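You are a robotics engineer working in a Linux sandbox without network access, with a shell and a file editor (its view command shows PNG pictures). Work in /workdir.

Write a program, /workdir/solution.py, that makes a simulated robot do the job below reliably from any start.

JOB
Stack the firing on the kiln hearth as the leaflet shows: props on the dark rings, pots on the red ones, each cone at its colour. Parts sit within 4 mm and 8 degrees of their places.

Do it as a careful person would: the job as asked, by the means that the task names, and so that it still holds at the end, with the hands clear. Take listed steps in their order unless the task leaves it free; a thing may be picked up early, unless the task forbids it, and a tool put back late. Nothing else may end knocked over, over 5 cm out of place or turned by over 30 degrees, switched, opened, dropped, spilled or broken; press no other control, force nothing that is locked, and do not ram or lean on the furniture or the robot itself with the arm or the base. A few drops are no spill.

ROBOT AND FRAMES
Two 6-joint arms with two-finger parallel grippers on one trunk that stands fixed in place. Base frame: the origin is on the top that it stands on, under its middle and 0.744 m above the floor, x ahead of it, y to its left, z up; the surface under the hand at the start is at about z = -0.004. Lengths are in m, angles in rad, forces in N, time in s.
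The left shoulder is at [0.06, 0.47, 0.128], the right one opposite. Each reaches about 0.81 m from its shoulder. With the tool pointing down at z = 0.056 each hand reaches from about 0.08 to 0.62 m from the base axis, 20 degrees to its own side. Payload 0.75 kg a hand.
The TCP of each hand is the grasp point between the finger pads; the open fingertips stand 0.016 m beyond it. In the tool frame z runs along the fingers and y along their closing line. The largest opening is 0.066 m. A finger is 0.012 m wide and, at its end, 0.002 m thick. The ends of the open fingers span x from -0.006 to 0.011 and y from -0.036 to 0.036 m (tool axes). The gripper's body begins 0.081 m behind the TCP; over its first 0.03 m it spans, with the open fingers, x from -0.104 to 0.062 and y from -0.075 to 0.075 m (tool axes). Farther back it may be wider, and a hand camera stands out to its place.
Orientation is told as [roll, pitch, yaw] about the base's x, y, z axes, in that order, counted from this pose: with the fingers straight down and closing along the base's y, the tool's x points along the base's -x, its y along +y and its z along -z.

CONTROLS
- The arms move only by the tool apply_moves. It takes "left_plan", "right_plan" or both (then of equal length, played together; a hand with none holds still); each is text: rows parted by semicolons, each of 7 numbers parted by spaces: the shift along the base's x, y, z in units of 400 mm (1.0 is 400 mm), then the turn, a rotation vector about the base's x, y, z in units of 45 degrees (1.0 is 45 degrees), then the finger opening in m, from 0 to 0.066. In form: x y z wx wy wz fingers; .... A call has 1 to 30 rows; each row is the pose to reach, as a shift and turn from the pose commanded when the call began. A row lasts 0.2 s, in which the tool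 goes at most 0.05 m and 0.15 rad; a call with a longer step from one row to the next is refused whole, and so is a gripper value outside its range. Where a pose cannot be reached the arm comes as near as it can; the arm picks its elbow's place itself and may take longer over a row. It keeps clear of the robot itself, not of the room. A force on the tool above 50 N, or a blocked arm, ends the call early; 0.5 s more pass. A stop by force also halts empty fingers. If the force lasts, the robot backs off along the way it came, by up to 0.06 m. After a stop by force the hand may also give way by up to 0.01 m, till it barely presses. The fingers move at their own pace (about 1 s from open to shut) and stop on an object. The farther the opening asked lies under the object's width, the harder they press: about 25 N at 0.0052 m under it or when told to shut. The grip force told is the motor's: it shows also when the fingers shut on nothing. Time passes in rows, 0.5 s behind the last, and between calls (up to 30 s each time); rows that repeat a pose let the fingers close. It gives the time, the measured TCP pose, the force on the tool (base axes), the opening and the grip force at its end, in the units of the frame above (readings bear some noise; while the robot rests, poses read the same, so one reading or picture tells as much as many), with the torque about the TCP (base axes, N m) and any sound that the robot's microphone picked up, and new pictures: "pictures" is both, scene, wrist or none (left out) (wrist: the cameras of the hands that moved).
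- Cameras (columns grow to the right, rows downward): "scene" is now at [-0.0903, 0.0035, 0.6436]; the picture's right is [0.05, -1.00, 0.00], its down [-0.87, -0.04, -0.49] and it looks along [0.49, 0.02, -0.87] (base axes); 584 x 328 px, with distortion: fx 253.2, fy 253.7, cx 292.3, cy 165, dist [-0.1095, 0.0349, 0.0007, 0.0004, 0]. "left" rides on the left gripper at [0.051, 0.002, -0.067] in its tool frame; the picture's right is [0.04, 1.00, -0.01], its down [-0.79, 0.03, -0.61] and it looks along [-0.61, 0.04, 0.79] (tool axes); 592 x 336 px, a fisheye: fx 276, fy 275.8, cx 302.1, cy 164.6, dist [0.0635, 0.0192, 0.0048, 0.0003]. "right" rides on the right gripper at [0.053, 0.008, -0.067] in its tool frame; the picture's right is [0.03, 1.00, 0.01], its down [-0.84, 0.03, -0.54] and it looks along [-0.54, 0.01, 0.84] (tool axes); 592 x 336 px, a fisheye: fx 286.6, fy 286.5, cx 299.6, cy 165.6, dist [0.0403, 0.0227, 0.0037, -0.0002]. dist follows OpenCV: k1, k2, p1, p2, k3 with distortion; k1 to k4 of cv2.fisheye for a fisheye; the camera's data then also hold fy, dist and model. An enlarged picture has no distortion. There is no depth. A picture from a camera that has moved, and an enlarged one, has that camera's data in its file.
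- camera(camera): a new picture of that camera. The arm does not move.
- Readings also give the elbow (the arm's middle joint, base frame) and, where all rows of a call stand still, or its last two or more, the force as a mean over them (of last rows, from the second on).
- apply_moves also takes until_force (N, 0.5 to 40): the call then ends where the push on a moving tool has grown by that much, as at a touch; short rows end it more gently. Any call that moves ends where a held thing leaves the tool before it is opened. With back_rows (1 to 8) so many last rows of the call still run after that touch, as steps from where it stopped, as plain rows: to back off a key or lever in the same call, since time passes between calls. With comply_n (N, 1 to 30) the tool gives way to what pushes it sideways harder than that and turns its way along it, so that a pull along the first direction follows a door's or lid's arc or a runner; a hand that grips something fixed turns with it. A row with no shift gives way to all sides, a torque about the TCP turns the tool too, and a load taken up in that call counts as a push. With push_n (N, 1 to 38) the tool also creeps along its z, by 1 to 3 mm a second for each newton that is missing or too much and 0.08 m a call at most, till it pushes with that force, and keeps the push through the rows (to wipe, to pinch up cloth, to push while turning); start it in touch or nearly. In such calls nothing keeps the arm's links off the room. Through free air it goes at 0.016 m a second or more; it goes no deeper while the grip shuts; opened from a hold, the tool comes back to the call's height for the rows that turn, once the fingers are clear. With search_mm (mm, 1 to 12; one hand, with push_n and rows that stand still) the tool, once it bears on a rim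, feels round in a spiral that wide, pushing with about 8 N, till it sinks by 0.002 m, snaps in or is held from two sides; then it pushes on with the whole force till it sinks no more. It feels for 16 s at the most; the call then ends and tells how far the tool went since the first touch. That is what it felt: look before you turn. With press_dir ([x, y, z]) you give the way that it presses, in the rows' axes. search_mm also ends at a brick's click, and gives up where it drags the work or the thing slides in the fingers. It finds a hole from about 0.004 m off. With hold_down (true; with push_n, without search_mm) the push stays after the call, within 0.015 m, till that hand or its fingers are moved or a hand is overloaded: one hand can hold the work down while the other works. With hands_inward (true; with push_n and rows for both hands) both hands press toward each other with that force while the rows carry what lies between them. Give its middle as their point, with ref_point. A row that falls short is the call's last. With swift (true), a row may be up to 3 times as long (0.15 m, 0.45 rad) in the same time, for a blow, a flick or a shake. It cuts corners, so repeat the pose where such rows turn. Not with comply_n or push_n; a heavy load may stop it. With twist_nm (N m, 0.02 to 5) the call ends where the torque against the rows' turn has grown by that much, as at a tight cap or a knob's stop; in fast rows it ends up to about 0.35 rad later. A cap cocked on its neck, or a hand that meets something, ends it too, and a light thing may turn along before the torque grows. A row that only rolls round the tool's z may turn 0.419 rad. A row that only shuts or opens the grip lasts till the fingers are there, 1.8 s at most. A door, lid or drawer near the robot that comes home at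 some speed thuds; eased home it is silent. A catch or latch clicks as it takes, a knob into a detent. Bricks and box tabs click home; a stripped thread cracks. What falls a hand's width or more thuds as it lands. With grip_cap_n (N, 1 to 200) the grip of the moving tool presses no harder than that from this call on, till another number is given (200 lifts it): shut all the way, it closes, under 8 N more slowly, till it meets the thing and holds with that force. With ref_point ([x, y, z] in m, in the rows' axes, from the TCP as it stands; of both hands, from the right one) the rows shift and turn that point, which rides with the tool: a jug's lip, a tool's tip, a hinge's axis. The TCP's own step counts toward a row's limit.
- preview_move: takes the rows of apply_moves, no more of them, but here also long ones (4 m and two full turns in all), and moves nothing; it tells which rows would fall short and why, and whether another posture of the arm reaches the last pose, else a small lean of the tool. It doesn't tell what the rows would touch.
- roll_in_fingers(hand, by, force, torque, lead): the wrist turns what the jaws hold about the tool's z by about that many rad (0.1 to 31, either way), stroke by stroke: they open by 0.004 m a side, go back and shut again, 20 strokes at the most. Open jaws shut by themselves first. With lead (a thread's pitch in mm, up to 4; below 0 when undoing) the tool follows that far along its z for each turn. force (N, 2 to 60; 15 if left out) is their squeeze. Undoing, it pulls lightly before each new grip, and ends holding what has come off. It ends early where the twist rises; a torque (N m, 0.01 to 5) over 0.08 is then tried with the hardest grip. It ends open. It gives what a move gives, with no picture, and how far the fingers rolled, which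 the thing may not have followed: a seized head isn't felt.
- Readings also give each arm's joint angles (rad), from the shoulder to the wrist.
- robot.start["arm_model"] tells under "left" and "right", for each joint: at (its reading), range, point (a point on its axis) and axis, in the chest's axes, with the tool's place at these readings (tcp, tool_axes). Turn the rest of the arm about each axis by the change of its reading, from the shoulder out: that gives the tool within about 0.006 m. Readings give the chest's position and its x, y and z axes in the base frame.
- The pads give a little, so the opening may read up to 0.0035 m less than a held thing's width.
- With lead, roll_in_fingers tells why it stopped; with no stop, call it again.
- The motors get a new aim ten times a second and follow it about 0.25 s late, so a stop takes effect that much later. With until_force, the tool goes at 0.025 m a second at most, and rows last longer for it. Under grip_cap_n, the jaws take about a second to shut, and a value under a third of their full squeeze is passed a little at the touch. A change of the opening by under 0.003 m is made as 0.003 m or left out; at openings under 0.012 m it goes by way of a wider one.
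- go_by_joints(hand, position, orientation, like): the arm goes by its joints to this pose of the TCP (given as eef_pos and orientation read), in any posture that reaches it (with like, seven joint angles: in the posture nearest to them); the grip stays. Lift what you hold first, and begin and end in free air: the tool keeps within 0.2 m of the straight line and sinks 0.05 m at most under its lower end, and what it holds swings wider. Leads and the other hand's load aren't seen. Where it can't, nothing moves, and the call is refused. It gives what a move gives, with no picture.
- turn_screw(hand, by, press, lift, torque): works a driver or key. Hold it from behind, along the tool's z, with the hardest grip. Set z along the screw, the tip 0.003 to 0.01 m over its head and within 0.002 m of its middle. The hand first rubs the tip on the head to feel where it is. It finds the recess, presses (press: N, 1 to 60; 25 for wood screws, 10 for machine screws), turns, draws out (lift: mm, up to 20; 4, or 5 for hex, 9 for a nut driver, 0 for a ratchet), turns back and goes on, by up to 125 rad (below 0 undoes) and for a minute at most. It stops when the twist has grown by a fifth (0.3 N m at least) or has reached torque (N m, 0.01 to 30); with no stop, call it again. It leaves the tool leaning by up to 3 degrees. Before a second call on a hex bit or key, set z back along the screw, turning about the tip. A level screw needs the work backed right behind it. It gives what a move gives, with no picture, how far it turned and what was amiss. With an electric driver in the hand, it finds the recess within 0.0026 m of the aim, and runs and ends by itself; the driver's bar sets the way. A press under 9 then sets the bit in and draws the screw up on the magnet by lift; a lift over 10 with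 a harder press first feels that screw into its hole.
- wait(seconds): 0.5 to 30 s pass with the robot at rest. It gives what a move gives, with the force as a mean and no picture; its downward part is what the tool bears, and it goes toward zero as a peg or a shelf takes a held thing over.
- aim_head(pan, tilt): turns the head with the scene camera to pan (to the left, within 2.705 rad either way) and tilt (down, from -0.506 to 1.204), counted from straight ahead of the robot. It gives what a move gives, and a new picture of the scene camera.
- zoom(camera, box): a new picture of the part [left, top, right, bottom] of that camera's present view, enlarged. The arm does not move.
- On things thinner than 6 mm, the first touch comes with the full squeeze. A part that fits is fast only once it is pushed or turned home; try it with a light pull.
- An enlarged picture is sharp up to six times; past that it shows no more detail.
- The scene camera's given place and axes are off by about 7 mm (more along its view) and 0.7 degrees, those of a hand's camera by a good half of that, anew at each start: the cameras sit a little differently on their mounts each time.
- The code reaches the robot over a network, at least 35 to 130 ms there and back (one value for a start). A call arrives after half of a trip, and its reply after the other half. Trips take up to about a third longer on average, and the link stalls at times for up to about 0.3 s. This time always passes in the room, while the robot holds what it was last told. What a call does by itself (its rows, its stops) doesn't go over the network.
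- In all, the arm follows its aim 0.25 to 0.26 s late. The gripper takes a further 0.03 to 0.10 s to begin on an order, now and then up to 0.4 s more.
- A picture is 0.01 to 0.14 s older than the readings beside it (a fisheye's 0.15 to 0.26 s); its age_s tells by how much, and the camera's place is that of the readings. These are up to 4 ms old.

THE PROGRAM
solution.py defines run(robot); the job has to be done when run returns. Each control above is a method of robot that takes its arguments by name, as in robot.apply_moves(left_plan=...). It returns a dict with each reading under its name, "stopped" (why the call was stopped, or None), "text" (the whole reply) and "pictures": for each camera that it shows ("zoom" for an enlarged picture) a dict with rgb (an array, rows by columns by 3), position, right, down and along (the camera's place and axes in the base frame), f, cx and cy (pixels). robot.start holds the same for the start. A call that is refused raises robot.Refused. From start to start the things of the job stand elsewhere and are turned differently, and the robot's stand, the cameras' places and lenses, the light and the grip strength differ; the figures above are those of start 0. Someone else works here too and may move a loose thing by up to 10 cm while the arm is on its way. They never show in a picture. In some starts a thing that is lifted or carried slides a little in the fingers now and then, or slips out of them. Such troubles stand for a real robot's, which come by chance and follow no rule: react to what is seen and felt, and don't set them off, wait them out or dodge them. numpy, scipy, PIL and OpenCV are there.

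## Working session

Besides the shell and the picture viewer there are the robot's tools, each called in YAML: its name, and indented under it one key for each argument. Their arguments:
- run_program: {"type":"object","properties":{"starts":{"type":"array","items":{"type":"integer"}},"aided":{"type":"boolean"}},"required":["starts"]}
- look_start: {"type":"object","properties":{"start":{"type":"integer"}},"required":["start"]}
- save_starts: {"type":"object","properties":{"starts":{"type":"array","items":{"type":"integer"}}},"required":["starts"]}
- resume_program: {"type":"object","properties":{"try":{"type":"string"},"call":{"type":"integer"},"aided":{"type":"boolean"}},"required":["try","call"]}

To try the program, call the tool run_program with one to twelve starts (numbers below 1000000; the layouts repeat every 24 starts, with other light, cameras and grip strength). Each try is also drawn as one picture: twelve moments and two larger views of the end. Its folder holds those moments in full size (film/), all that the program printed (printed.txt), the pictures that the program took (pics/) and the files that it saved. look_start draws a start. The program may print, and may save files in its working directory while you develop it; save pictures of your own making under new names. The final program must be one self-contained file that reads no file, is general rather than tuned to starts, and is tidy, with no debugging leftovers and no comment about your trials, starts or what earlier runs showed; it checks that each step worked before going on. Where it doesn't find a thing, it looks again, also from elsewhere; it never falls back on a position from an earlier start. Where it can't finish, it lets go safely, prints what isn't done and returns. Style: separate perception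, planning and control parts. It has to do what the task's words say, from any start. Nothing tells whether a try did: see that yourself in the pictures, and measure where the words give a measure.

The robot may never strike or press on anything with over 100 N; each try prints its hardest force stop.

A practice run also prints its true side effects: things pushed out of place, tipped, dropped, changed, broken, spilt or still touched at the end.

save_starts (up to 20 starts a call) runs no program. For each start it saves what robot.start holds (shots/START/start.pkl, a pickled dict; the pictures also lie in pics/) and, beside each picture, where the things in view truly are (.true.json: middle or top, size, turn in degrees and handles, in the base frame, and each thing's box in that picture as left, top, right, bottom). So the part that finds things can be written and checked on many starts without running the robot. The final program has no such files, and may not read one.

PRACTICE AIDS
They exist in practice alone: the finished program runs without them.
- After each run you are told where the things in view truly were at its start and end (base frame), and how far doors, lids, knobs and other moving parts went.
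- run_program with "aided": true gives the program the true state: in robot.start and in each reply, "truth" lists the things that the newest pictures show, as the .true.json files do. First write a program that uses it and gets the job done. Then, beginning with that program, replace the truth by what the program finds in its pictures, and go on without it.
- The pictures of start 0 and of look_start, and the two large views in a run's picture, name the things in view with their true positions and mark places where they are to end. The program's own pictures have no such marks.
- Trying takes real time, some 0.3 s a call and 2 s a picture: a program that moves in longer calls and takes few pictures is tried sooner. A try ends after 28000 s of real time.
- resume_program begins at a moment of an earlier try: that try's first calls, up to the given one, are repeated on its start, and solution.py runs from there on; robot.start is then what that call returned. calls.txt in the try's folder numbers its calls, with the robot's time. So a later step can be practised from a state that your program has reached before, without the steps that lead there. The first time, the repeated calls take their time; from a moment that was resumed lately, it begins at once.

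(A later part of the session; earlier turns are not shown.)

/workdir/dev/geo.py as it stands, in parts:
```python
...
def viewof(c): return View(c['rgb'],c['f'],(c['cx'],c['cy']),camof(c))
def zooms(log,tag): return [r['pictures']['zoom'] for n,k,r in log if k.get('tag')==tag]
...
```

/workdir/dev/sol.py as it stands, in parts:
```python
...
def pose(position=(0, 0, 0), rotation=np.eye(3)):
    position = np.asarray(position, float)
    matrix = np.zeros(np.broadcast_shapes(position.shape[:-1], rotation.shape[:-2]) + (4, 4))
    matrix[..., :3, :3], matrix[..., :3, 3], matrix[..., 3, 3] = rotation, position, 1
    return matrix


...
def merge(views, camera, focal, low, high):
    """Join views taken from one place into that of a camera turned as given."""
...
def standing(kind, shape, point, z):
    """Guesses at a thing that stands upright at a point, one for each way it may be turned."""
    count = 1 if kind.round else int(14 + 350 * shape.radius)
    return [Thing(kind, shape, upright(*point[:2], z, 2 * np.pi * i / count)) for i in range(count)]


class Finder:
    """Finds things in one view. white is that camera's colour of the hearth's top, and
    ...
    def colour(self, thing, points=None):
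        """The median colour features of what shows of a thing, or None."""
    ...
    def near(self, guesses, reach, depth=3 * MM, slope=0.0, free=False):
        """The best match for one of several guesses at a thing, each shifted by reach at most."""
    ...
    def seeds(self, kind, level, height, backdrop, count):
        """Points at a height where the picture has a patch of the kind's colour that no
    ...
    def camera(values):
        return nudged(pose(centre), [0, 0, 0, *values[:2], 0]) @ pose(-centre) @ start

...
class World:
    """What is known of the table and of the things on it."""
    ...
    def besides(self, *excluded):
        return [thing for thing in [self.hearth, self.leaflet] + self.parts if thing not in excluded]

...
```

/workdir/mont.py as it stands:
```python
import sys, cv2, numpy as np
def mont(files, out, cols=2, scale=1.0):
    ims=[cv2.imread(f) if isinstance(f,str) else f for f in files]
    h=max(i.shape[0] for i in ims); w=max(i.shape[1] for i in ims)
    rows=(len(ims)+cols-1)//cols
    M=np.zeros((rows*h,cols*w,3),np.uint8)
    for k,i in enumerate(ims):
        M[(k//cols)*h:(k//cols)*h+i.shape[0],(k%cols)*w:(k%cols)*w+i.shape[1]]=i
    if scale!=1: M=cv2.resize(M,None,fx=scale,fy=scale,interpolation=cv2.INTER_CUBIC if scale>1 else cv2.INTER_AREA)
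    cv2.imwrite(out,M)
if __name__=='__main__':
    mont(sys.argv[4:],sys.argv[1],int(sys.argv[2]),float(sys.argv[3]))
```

View /workdir/pics/det0.png

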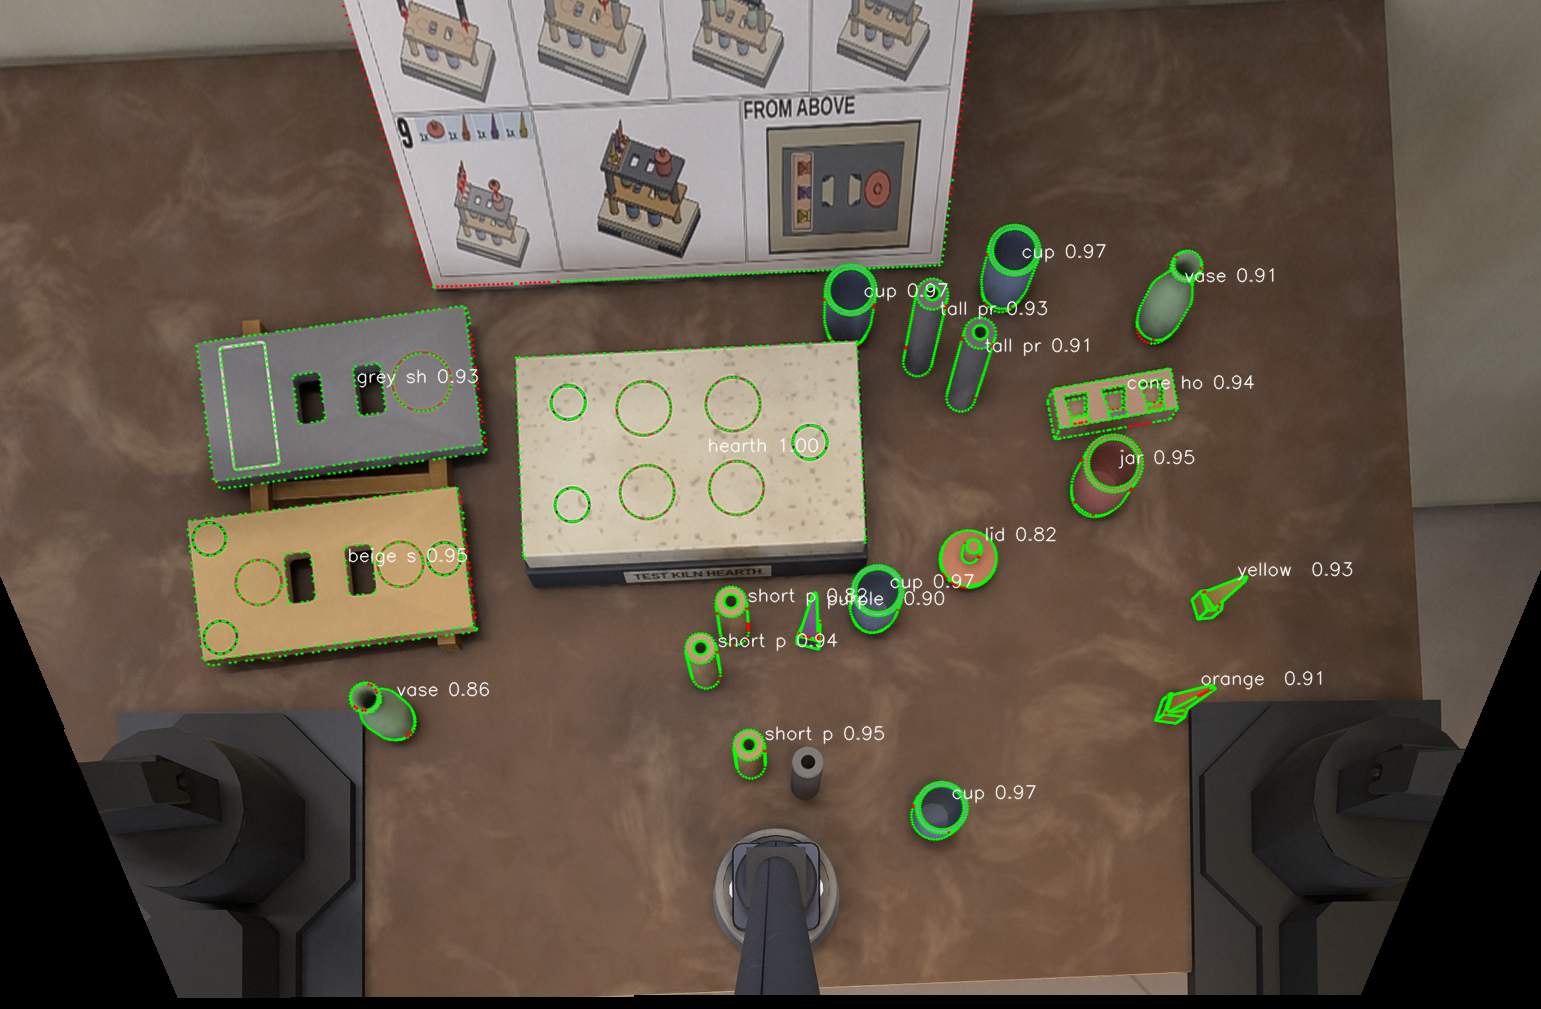

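```bash
cd /workdir; cat dev/geo.py | head -60; cat dev/arm2.py; python3 -c "
import pickle
l=pickle.load(open('runs/009_start0/log.pkl','rb'))
print([(n,k.get('tag')) for n,k,r in l])
print(l[0][2].keys()); print(l[0][2]['arm_model']['left']); print(l[0][2]['pictures']['left'].keys())
print(l[1][2]['text'])
"
```

```text
from sol import *
import pickle
def camof(c): 
    R=np.array([c['right'],c['down'],c['along']]).T; u,_,vt=np.linalg.svd(R); return pose(c['position'],u@vt)
def viewof(c): return View(c['rgb'],c['f'],(c['cx'],c['cy']),camof(c))
def zooms(log,tag): return [r['pictures']['zoom'] for n,k,r in log if k.get('tag')==tag]
def draw(view,items,scale=1,crop=None):
    im=cv2.resize(view.rgb[...,::-1],None,fx=scale,fy=scale,interpolation=cv2.INTER_CUBIC)
    allp=[]
    for o,T in items:
        px=(view.pixels(apply(T,o.points))+0.5)*scale-0.5; m=np.abs(o.misses(T)); allp+=list(px)
        for p,e,w in zip(px,m,o.weights): cv2.circle(im,tuple(np.round(p*16).astype(int)),12,(0,255,0) if e<1.5 and w>0.3 else (0,0,255),-1,cv2.LINE_AA,4)
    if crop:
        allp=np.array(allp); c=(allp.min(0)+allp.max(0))/2; im=cv2.getRectSubPix(im,(crop,crop),tuple(map(float,c)))
    return im
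G=dict(px=102.5,py=44.,pr=14.8,cx=38.,cy=36.,cr=23.4,hl=290.,hw=170.,hh=30.,vx=63.6,vr=20.4,sx=27.2,sw=23.,sl=44.,jx=73.6,jr=26.6,ox=-81.4,ow=41.,ol=109.,W=125.,px2=102.5,T=9.)
def rings(g,z): return [(circle(g['pr'],z,x,y),UP,1.6) for x,y in((g['px2'],0),(-g['px'],g['py']),(-g['px'],-g['py']))]
def hearth(g):
    z=g['hh']; top=rectangle(g['hl'],g['hw'],z)
    return Shape([],[(top,UP,0)]+rings(g,z)+[(circle(g['cr'],z,a*g['cx'],b*g['cy'],40),UP,1.6) for a in(-1,1) for b in(-1,1)],block(rectangle(g['hl'],g['hw'],0),top),spacing=9.1)
def shelf(g,marks):
    T=g['T']; top=rectangle(240,g['W'],T); holes=[rectangle(g['sw'],g['sl'],T,a*g['sx']) for a in(-1,1)]
    return Shape(block(top*[1,1,0],top)[:-1],marks+[(h,UP,0) for h in holes+[top]],pierced(top,holes,0)+[f for h in holes for f in walls(h,h*[1,1,0])],spacing=7.3)
def beige(g): return shelf(g,rings(g,g['T'])+[(circle(g['vr'],g['T'],a*g['vx'],0,40),UP,1.6) for a in(-1,1)])
def grey(g): return shelf(g,[(circle(g['jr'],g['T'],g['jx'],0,40),UP,1.6),(rectangle(g['ow'],g['ol'],g['T'],g['ox']),UP,1.6)])
def S(s): return np.diag([s,s,s,1.])
def geofit(g,keys,groups,iters=(8,4,3,2,2),sig=2.0):
    """groups: dict(items=[(view,builder,screens?)],fn=values->placements,x,spread)"""
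    g=dict(g); g0=dict(g)
    for reach in iters:
        B={b for gr in groups for _,b in gr['items']}; sh={b:b(g) for b in B}
        D={}
        for b in B:
            D[b]=[]
            class Rec(dict):
                def __getitem__(s,k): used.add(k); return dict.__getitem__(s,k)
            used=set(); b(Rec(g))
            for k in keys:
                if k not in used: D[b].append(sh[b].points*0); continue
                for e in(1e-3,-1e-3):
                    p=b({**g,k:g[k]+e}).points
                    if p.shape==sh[b].points.shape: D[b].append((p-sh[b].points)/e); break
        H=np.eye(len(keys))/sig**2; r=np.array([g[k]-g0[k] for k in keys])/sig**2; soft=max(reach/3,0.7)
        for gr in groups:
            for _ in range(2):
                O=[Outline(v,sh[b],T,limit=600).match(reach) for (v,b),T in zip(gr['items'],gr['fn'](gr['x']))]
                gr['x']=adjust(O,gr['fn'],gr['x'],gr['spread'],soft)
            gr['O']=O; Ts=gr['fn'](gr['x'])
            f=lambda x:np.concatenate([o.misses(T) for o,T in zip(O,gr['fn'](x))]); now=f(gr['x'])
            Jx=np.stack([(f(gr['x']+1e-3*row)-now)/1e-3 for row in np.diag(gr['spread'])],1); Jg=[]
            for o,T,(v,b) in zip(O,Ts,gr['items']):
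                idx=np.array([np.argmin(length(sh[b].points-p)) for p in o.points],int); base=v.pixels(apply(T,o.points))
                Jg.append(np.stack([((v.pixels(apply(T,o.points+0.01*d[idx]))-base)*o.across).sum(1)/0.01 for d in D[b]],1))
            Jg=np.vstack(Jg); w=np.concatenate([o.weights for o in O])/(1+(now/soft)**2)**2/(2*soft)**2
            A=Jx.T@(Jx*w[:,None])+np.eye(Jx.shape[1]); C=Jx.T@(Jg*w[:,None])
            H+=Jg.T@(Jg*w[:,None])-C.T@np.linalg.solve(A,C); r+=Jg.T@(w*now); gr['K']=np.linalg.solve(A,C)
        d=-np.linalg.solve(H,r)
        for k,e in zip(keys,d): g[k]+=e
        for gr in groups: gr['x']=gr['x']-gr['spread']*(gr['K']@d)
    print(' '.join('%s=%.2f(%.2f)'%(k,g[k],e) for k,e in zip(keys,np.sqrt(np.diag(np.linalg.inv(H))))))
from geo import *; from base import SH,ik
from scipy.optimize import least_squares
np.set_printoptions(precision=1,suppress=True,linewidth=200)
D=[d for d in pickle.load(open('arm.pkl','rb')) if d['sup']>0.45]
def grav(q):
    a=0.306*np.sin(q[1]+0.196); b=0.3*np.sin(q[1]+q[2]); c=0.12*np.sin(q[1]+q[2]+q[4]); return np.array([0,1.5*a+b+0.7*c,b+0.7*c,0,0.7*c,0])
def FK(h,q,x):
    q=q+x[:6]+x[6:12]*grav(q); R=rot_z(q[0])@rot_y(q[1]); p=R@[0.05955,0,0.3+x[12]]; R=R@rot_y(q[2]); p=p+R[:,2]*(0.3+x[13]); R=R@rot_z(q[3])@rot_y(q[4])@rot_z(q[5])
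    return pose(SH[h]+x[14:17],turn([x[17],x[18],0]))@pose(p+R[:,2]*0.1997,R)
names=dict(off=range(6),sag=[7,8,10],link=[12,13],base=[14,15,16],tilt=[17,18],cam=range(19,25))
sp=np.array([.04]*6+[.03]*6+[.002]*2+[.003]*3+[.01]*2+[.004]*3+[.008]*3)
for src in('q','eef','G'):
 for use in(['off','cam'],['off','cam','sag'],['off','cam','sag','link'],['off','cam','sag','base','tilt'],list(names)):
  if src!='eef' and len(use)<6: continue
  res=[]; X=[]
  for s in(0,1,2):
    for h in('left','right'):
        d=[e for e in D if e['s']==s and e['h']==h]; Ms=[inverse(e['T'])@e['G'] for e in d]; M=nudged(Ms[0],np.mean([step_between(Ms[0],m) for m in Ms],0))
        Q=[e['q'] if src=='q' else (lambda T:ik(h,T[:3,3],T[:3,:3]))(e['T'] if src=='eef' else e['G']@inverse(M)) for e in d]; idx=[i for k in use for i in names[k]]
        def full(y): x=np.zeros(25); x[idx]=y*sp[idx]; return x
        def err(y): x=full(y); return np.array([step_between(FK(h,q,x),e['C']@inverse(nudged(M,x[19:]))) for q,e in zip(Q,d)])
        y=least_squares(lambda y:np.r_[(err(y)/([5e-4]*3+[2e-3]*3)).ravel(),y],np.zeros(len(idx)),loss='soft_l1',f_scale=2).x; res+=list(err(y)); X.append(full(y))
  print(src,use,1.48*np.median(np.abs(res),0)*1e4)
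  if src=='eef' and len(use) in(3,6): print(np.array(X)[:,idx]*1000)
print(np.std([step_between(M,m) for m in Ms],0)*1e4)
[('start', None), ('go_by_joints', None), ('go_by_joints', None), ('apply_moves', None), ('apply_moves', None), ('apply_moves', None), ('zoom', 'cal'), ('apply_moves', None), ('apply_moves', None), ('zoom', 'cal'), ('apply_moves', None), ('apply_moves', None), ('zoom', 'cal'), ('apply_moves', None), ('apply_moves', None), ('zoom', 'cal'), ('apply_moves', None), ('zoom', 'cal'), ('apply_moves', None), ('zoom', 'cal'), ('apply_moves', None), ('apply_moves', None), ('zoom', 'cal'), ('apply_moves', None), ('apply_moves', None), ('zoom', 'cal'), ('apply_moves', None), ('apply_moves', None), ('zoom', 'cal'), ('apply_moves', None), ('zoom', 'cal'), ('apply_moves', None), ('apply_moves', None), ('zoom', 'cal'), ('apply_moves', None), ('zoom', 'cal'), ('apply_moves', None), ('zoom', 'cal'), ('apply_moves', None), ('zoom', 'cal'), ('apply_moves', None), ('zoom', 'cal'), ('apply_moves', None), ('zoom', 'cal'), ('apply_moves', None), ('zoom', 'cal'), ('apply_moves', None), ('zoom', 'cal'), ('apply_moves', None), ('zoom', 'cal'), ('apply_moves', None), ('apply_moves', None), ('zoom', 'cal'), ('apply_moves', None), ('zoom', 'cal'), ('apply_moves', None), ('apply_moves', None), ('zoom', 'cal'), ('apply_moves', None), ('apply_moves', None), ('zoom', 'cal'), ('apply_moves', None), ('zoom', 'cal'), ('apply_moves', None), ('apply_moves', None), ('apply_moves', None), ('zoom', 'cal'), ('apply_moves', None), ('apply_moves', None), ('zoom', 'cal'), ('apply_moves', None), ('zoom', 'cal'), ('apply_moves', None), ('apply_moves', None), ('zoom', 'cal'), ('apply_moves', None), ('apply_moves', None), ('zoom', 'cal'), ('apply_moves', None), ('apply_moves', None), ('zoom', 'cal'),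 ('apply_moves', None), ('apply_moves', None), ('zoom', 'cal'), ('apply_moves', None), ('zoom', 'cal'), ('apply_moves', None), ('zoom', 'cal'), ('apply_moves', None), ('apply_moves', None), ('zoom', 'cal'), ('apply_moves', None), ('apply_moves', None), ('zoom', 'cal'), ('apply_moves', None), ('zoom', 'cal'), ('apply_moves', None), ('zoom', 'small'), ('apply_moves', None), ('zoom', 'small'), ('apply_moves', None), ('zoom', 'small'), ('apply_moves', None), ('zoom', 'small'), ('apply_moves', None), ('zoom', 'small'), ('apply_moves', None), ('zoom', 'small'), ('apply_moves', None), ('zoom', 'small'), ('apply_moves', None), ('zoom', 'small'), ('apply_moves', None), ('zoom', 'small'), ('apply_moves', None), ('zoom', 'small'), ('apply_moves', None), ('zoom', 'small'), ('apply_moves', None), ('zoom', 'small'), ('apply_moves', None), ('zoom', 'small'), ('apply_moves', None), ('zoom', 'fingers'), ('apply_moves', None), ('zoom', 'fingers'), ('apply_moves', None), ('zoom', 'fingers'), ('apply_moves', None), ('zoom', 'fingers'), ('apply_moves', None), ('zoom', 'fingers'), ('apply_moves', None), ('go_by_joints', None), ('apply_moves', None), ('apply_moves', None), ('zoom', 'cal'), ('apply_moves', None), ('apply_moves', None), ('zoom', 'cal'), ('apply_moves', None), ('apply_moves', None), ('zoom', 'cal'), ('apply_moves', None), ('apply_moves', None), ('zoom', 'cal'), ('apply_moves', None), ('zoom', 'cal'), ('apply_moves', None), ('apply_moves', None), ('zoom', 'cal'), ('apply_moves', None), ('apply_moves', None), ('zoom', 'cal'), ('apply_moves', None), ('apply_moves', None), ('zoom', 'cal'), ('apply_moves', None), ('zoom', 'cal'), ('apply_moves', None), ('zoom', 'cal'), ('apply_moves', None), ('zoom', 'cal'), ('apply_moves', None), ('zoom', 'cal'), ('apply_moves', None), ('zoom', 'cal'),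 ('apply_moves', None), ('zoom', 'cal'), ('apply_moves', None), ('zoom', 'cal'), ('apply_moves', None), ('apply_moves', None), ('zoom', 'cal'), ('apply_moves', None), ('apply_moves', None), ('zoom', 'cal'), ('apply_moves', None), ('zoom', 'cal'), ('apply_moves', None), ('apply_moves', None), ('zoom', 'cal'), ('apply_moves', None), ('apply_moves', None), ('zoom', 'cal'), ('apply_moves', None), ('zoom', 'cal'), ('apply_moves', None), ('zoom', 'cal'), ('apply_moves', None), ('apply_moves', None), ('zoom', 'cal'), ('apply_moves', None), ('apply_moves', None), ('zoom', 'cal'), ('apply_moves', None), ('apply_moves', None), ('zoom', 'cal'), ('apply_moves', None), ('apply_moves', None), ('zoom', 'cal'), ('apply_moves', None), ('zoom', 'cal'), ('apply_moves', None), ('zoom', 'cal'), ('apply_moves', None), ('apply_moves', None), ('zoom', 'cal'), ('apply_moves', None), ('apply_moves', None), ('zoom', 'cal'), ('apply_moves', None), ('apply_moves', None), ('zoom', 'cal'), ('apply_moves', None), ('zoom', 'cal'), ('apply_moves', None), ('apply_moves', None), ('zoom', 'cal'), ('apply_moves', None), ('apply_moves', None), ('zoom', 'cal'), ('apply_moves', None), ('apply_moves', None), ('zoom', 'cal'), ('apply_moves', None), ('apply_moves', None), ('zoom', 'cal'), ('apply_moves', None), ('zoom', 'small'), ('apply_moves', None), ('zoom', 'small'), ('apply_moves', None), ('zoom', 'small'), ('apply_moves', None), ('zoom', 'small'), ('apply_moves', None), ('zoom', 'small'), ('apply_moves', None), ('zoom', 'small'), ('apply_moves', None), ('zoom', 'small'), ('apply_moves', None), ('zoom', 'small'), ('apply_moves', None), ('zoom', 'small'), ('apply_moves', None), ('zoom', 'small'), ('apply_moves', None), ('zoom', 'small'), ('apply_moves', None), ('zoom', 'small'), ('apply_moves', None), ('zoom',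 'small'), ('apply_moves', None), ('zoom', 'fingers'), ('apply_moves', None), ('zoom', 'fingers'), ('apply_moves', None), ('zoom', 'fingers'), ('apply_moves', None), ('zoom', 'fingers'), ('apply_moves', None), ('zoom', 'fingers'), ('apply_moves', None), ('go_by_joints', None)]
dict_keys(['stopped', 'text', 't', 'left_eef_pos', 'left_orientation', 'left_ft_force', 'left_wrist_torque', 'left_opening', 'left_grip_force', 'left_joint angles', 'left_elbow', 'right_eef_pos', 'right_orientation', 'right_ft_force', 'right_wrist_torque', 'right_opening', 'right_grip_force', 'right_joint angles', 'right_elbow', 'chest position', 'chest axes', 'head pan, tilt', 'truth', 'pictures', 'arm_model'])
{'at': [0.87895, 0.15272, 0.0, 1.39731, 0.00105, 1.605, 0.87808], 'range': [[-3.05433, 3.05433], [-1.81514, 1.22173], [0.0, 0.0], [0.03491, 3.10669], [-3.05433, 3.05433], [-1.8326, 2.19911], [-3.05433, 3.05433]], 'point': [[0.06, 0.47, -0.048], [0.06, 0.47, 0.0], [0.06, 0.47, 0.0], [0.1267, 0.3895, 0.2875], [0.2542, 0.2356, 0.2916], [0.318, 0.1586, 0.2937], [0.317, 0.1596, 0.189]], 'axis': [[0.0, 0.0, -1.0], [0.7701, 0.638, 0.0], [0.0, 0.0, 0.0], [0.7701, 0.638, 0.0], [-0.6378, 0.7699, -0.0208], [0.7701, 0.638, -0.0011], [0.0094, -0.0097, 0.9999]], 'slides': [False, False, False, False, False, False, False], 'tcp': [0.3162, 0.1605, 0.094], 'tool_axes': [[-1.0, 0.0, 0.0086], [0.0001, 1.0, 0.0097], [-0.0086, 0.0097, -0.9999]]}
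dict_keys(['position', 'right', 'down', 'along', 'f', 'cx', 'cy', 'fy', 'dist', 'model', 'age_s', 'rgb'])
t: 1.9
left_eef_pos: [0.3047, 0.4997, 0.2757]
left_orientation: [-0.002, 0.014, 0.0]
left_ft_force: [6.1, 0.2, 3.0]
left_wrist_torque: [0.05, -0.21, 0.0]
left_opening: 0.0659
left_grip_force: 0.1
left_joint angles: [-0.119, -0.351, 0.0, 1.77, 0.0, 1.737, -0.12]
left_elbow: [0.0129, 0.464, 0.43]
right_eef_pos: [0.3673, -0.1998, 0.222]
right_orientation: [-0.005, 0.011, 0.001]
right_ft_force: [-1.6, -0.7, -1.4]
right_wrist_torque: [0.15, -0.08, 0.03]
right_opening: 0.0659
right_grip_force: 0.1
right_joint angles: [0.719, 0.178, 0.0, 1.363, 0.003, 1.613, 0.717]
right_elbow: [0.1439, -0.3961, 0.4129]
chest position: [-0.0003, -0.0, 0.1279]
chest axes: [[1.0, 0.0001, 0.0], [-0.0001, 1.0, 0.0], [0.0, 0.0, 1.0]]
head pan, tilt: [0.051, 1.059]
```

```bash
cd /workdir/dev; cat > t4.py <<'E'
from t2 import *
s=0
log=pickle.load(open(f'/workdir/runs/007_start{s}/log.pkl','rb')); V=[viewof(c) for c in zooms(log,'tile')]; t0=time.time()
c=V[0].camera[:3,3]; M=merge(V,pose(c,LOOKING_DOWN),750,np.array([c[1]-0.66,c[0]-0.85])/c[2],np.array([c[1]+0.66,c[0]+0.1])/c[2])
W=World(M); f=Finder(M,W.white,W.besides())
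print(W.backdrop,W.white, M.features[880,806]-W.white, M.features[868,800]-W.white, M.features[880,850]-W.white)
P=np.array(f.seeds(TALL,0,0.033,W.backdrop,20)); print(P)
for p in P: t=f.near(standing(TALL,W.shapes[TALL],p,W.table),0.035,0); print(t.pose[:3,3],t.score,f.colour(t)-W.white if f.colour(t) is not None else None)
E
python3 t4.py
```

```text
[-0.69  0.13  0.09] [5.3  0.06 0.14] [-1.01  0.02 -0.08] [-0.38 -0.03 -0.09] [-0.68  0.17  0.15]
[[ 0.13  0.34  0.03]
 [ 0.1   0.34  0.03]
 [ 0.13 -0.35  0.03]
 [-0.07  0.35  0.03]
 [ 0.14  0.51  0.03]
 [ 0.13  0.49  0.03]
 [ 0.1  -0.35  0.03]
 [-0.05  0.34  0.03]
 [-0.02  0.34  0.03]
 [ 0.14  0.37  0.03]
 [ 0.14  0.46  0.03]
 [ 0.06  0.35  0.03]
 [ 0.14 -0.38  0.03]
 [-0.01 -0.35  0.03]
 [ 0.14  0.43  0.03]
 [-0.06  0.01  0.03]
 [ 0.09 -0.03  0.03]
 [ 0.14  0.4   0.03]
 [-0.06 -0.02  0.03]
 [ 0.73 -0.23  0.03]]
[ 0.14  0.31 -0.  ] 0.09524114 [-0.55 -0.18  0.03]
[ 0.14  0.31 -0.  ] 0.09155958 [-0.55 -0.18  0.03]
[ 0.16 -0.33 -0.  ] 0.0001498308 [-0.71  0.2   0.21]
[-0.08  0.37  0.  ] 0.36520305275917053 [-1.12 -0.06 -0.18]
[0.11 0.47 0.  ] 0.32000330090522766 [-1.05 -0.03 -0.13]
[0.11 0.47 0.  ] 0.36597782373428345 [-1.05 -0.02 -0.13]
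[ 0.13 -0.31 -0.  ] 0.00038419254 [-0.71  0.19  0.2 ]
[-0.08  0.35  0.  ] 0.4203052818775177 [-1.08 -0.06 -0.18]
[-0.01  0.32 -0.  ] 0.004102209 [-0.73  0.14  0.13]
[ 0.16  0.34 -0.  ] 0.004650327 [-0.76  0.14  0.11]
[0.11 0.47 0.  ] 0.35865312814712524 [-1.05 -0.02 -0.12]
[0.09 0.37 0.  ] 0.20354977250099182 [-1.02 -0.03 -0.12]
[ 0.16 -0.33 -0.  ] 0.00014693996 [-0.71  0.2   0.22]
[-0.04 -0.36 -0.  ] 0.09777943044900894 [-1.06 -0.   -0.08]
[0.11 0.47 0.  ] 0.3661099970340729 [-1.05 -0.02 -0.12]
[-0.03  0.02  0.  ] 0.5407105088233948 [-0.93 -0.06 -0.25]
[ 0.09 -0.03 -0.  ] 0.9172932505607605 [-1.1   0.04 -0.05]
[ 0.1   0.44 -0.  ] 0.2615931 [-1.4  -0.01 -0.04]
[-0.02 -0.04 -0.  ] 0.581778883934021 [-0.77  0.   -0.11]
[ 0.69 -0.25  0.  ] 0.005593227 [-0.96  0.12  0.12]
```

```bash
cd /workdir; tail -32 solution.py; cat runs/011_start9/printed.txt | head -30; cat dev/lag.py; ls runs/009_start0 | head; sed -n 1,12p runs/009_start0/calls.txt | cut -c1-200
```

```text
    return d*[c['f'],c['fy']]+[c['cx'],c['cy']]
def zbox(c,cx,cy,half):
    (l,a),(r,b),(_,m)=distort(c,[[cx-half,cy],[cx+half,cy],[np.clip(0,cx-half,cx+half),cy]])
    H,W=c['rgb'].shape[:2]; v=np.clip((m+(a if cx<0 else b))/2,6,H-6)
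    return [int(max(0,l)),int(v-6),int(min(W,r+1)),int(v+6)]
def zoom_at(x,cam,pts,margin=1.15,tag=None):
    c0=x.r.start['pictures'][cam]
    if cam=='scene': c=x.scene; P=c['position']; R=np.array([c['right'],c['down'],c['along']]).T
    else:
        st=x.r.start; T=Rof(x.last[cam+'_orientation'])@Rof(st[cam+'_orientation']).T
        P=x.last[cam+'_eef_pos']+T@(c0['position']-st[cam+'_eef_pos']); R=T@np.array([c0['right'],c0['down'],c0['along']]).T
    v=(np.array(pts)-P)@R; n=v[:,:2]/v[:,2:]; lo,hi=n.min(0),n.max(0); m=(lo+hi)/2
    half=max(hi[0]-lo[0],(hi[1]-lo[1])*(584/327 if cam=='scene' else 1))/2*margin
    return x.call('zoom',tag=tag,camera=cam,box=zbox(c0,m[0],m[1],half))
def park(x):
    go2(x,{h:(np.array([x.p[h][0],x.p[h][1],0.28]),tool(0,0.2)) for h in x.p})
    go2(x,{'left':(np.array([0.33,0.5,0.28]),tool(0,0)),'right':(np.array([0.33,-0.5,0.28]),tool(0,0))})
    x.call('aim_head',pan=0.0,tilt=1.08); x.scene=x.call('camera',camera='scene')['pictures']['scene']
def survey(x):
    for cy in(-0.36,0.0,0.34):
        for cx in (-0.55,0,0.55):
            x.call('zoom',tag='tile',camera='scene',box=zbox(x.scene,cx,cy,0.34))
def run(robot):
    h='left'; x=X(robot)
    def jgo(q0,q,n=5):
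        rows=[]
        for a in [q0+(q-q0)*min(i+1,n)/n for i in range(n+2)]:
            p,R=fk(h,a); rows.append(np.r_[(p-x.p[h])/0.4,Rot.from_matrix(R@x.R[h].T).as_rotvec()/(np.pi/4),x.o[h]])
        x.p[h],x.R[h]=p,R
        r=x.call('apply_moves',**{h+'_plan':';'.join(' '.join('%.6f'%v for v in r) for r in rows)})
        print(r['stopped'],r['t'],r['left_eef_pos'],r['left_joint angles'],q.round(3))
    q=qof(robot.start,h); a=q.copy(); a[4]=2.21; jgo(q,a); b=a.copy(); b[1]-=0.3; b[2]=0.7; jgo(a,b,8); c=b.copy(); c[1]-=0.3; c[2]+=0.4; c[4]=1.7; jgo(b,c)
None 1.2 [0.2874, 0.0041, 0.2131] [1.117, 0.901, 0.0, 0.169, -0.002, 2.155, 1.115] [-1.117  0.878  0.164 -0.     2.21  -1.115]
None 3.8 [0.2566, 0.0678, 0.2352] [1.117, 0.62, 0.0, 0.656, 0.0, 2.182, 1.114] [-1.117  0.578  0.7   -0.     2.21  -1.115]
None 5.8 [0.2618, 0.0559, 0.2495] [1.117, 0.304, 0.0, 1.093, 0.002, 1.653, 1.112] [-1.117  0.278  1.1   -0.     1.7   -1.115]
from geo import *; from base import ik,qof,Rof; import plot
np.set_printoptions(precision=1,suppress=True,linewidth=200)
def grav(q):
    a=0.306*np.sin(q[1]+0.196); b=0.3*np.sin(q[1]+q[2]); c=0.12*np.sin(q[1]+q[2]+q[4]); return np.array([0,1.5*a+b+0.7*c,b+0.7*c,0,0.7*c,0])
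rows=[]
for s in(0,1,2):
  log=pickle.load(open(f'/workdir/runs/009_start{s}/log.pkl','rb'))
  for h in('left','right'):
    prev=None
    for n,k,r in log:
        if k.get('tag') in('cal','small') and k['camera']==h:
            q=qof(k['state'],h); qc=ik(h,*k['cmd'][h])
            if prev is not None: rows.append((s,h,q,q-prev,q-qc,grav(q),k['tag']))
            prev=q
for j in range(6):
  for d in(1,-1):
    o=[]; res=[]
    for s in(0,1,2):
      for h in('left','right'):
        r=[x for x in rows if x[:2]==(s,h) and x[3][j]*d>0.012]; A=np.array([[1,x[5][j]] for x in r]); b=np.array([x[4][j] for x in r]); c=np.linalg.lstsq(A,b,rcond=None)[0]; o.append(c*1000); res+=list(b-A@c)
    print(j,d,np.array(o).T.ravel(),'res %.1f'%(np.std(res)*1000))
for x in rows[35:48]: print(x[3]*1000,x[4]*1000)
calls.txt
film
film.png
log.pkl
pics
printed.txt
solution.py
1 1.9 s go_by_joints
2 3.6 s go_by_joints
3 8.3 s apply_moves
4 12.8 s apply_moves
5 13.6 s apply_moves
6 13.7 s zoom
7 18.3 s apply_moves
8 21.6 s apply_moves
9 21.7 s zoom
10 26.3 s apply_moves
11 27.2 s apply_moves
12 27.3 s zoom
```

```bash
cd /workdir; python3 mont.py pics/m.png 3 0.42 pics/det{1,2,3,4,5,6,7,8,10,11}.png; python3 - <<'E'
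import pickle,glob,numpy as np
np.set_printoptions(precision=3,suppress=True,linewidth=200)
for s in range(12):
    d=pickle.load(open(f'shots/{s}/start.pkl','rb'))
    print(s,*[np.array(d[h+k]) for h in('left','right') for k in('_eef_pos','_orientation')],d['left_joint angles'][3],d['right_joint angles'][3])
E
```

```text
0 [0.316 0.161 0.222] [0.011 0.009 0.   ] [ 0.367 -0.2    0.222] [-0.005  0.011  0.001] 1.398 1.363
1 [0.396 0.471 0.272] [-0.001  0.01  -0.002] [ 0.335 -0.315  0.275] [-0.007  0.011  0.002] 1.497 1.56
2 [0.353 0.034 0.228] [0.004 0.001 0.   ] [ 0.284 -0.212  0.303] [-0.011  0.007  0.   ] 0.272 1.344
3 [0.396 0.47  0.204] [0.003 0.01  0.   ] [ 0.281 -0.356  0.321] [-0.005  0.007 -0.006] 1.731 1.583
4 [0.29  0.006 0.222] [ 0.013  0.005 -0.002] [ 0.314 -0.277  0.327] [-0.007  0.009  0.   ] 0.525 1.326
5 [0.395 0.47  0.204] [0.002 0.009 0.   ] [ 0.309 -0.32   0.328] [-0.005  0.007  0.   ] 1.733 1.422
6 [0.396 0.471 0.204] [ 0.002  0.009 -0.002] [ 0.292 -0.3    0.319] [-0.007  0.009  0.002] 1.731 1.473
7 [0.279 0.08  0.273] [ 0.01   0.003 -0.002] [ 0.288 -0.207  0.301] [-0.009  0.007  0.   ] 0.918 1.325
8 [0.396 0.469 0.278] [0.001 0.011 0.   ] [ 0.296 -0.395  0.283] [-0.005  0.009  0.   ] 1.471 1.742
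9 [ 0.29  -0.002  0.225] [ 0.014  0.007 -0.002] [ 0.368 -0.308  0.228] [-0.007  0.01   0.002] 0.164 1.604
10 [0.397 0.47  0.289] [0.002 0.011 0.   ] [ 0.352 -0.345  0.293] [-0.003  0.008  0.002] 1.426 1.482
11 [0.395 0.47  0.204] [ 0.002  0.01  -0.005] [ 0.287 -0.305  0.332] [-0.007  0.007  0.   ] 1.733 1.435
```

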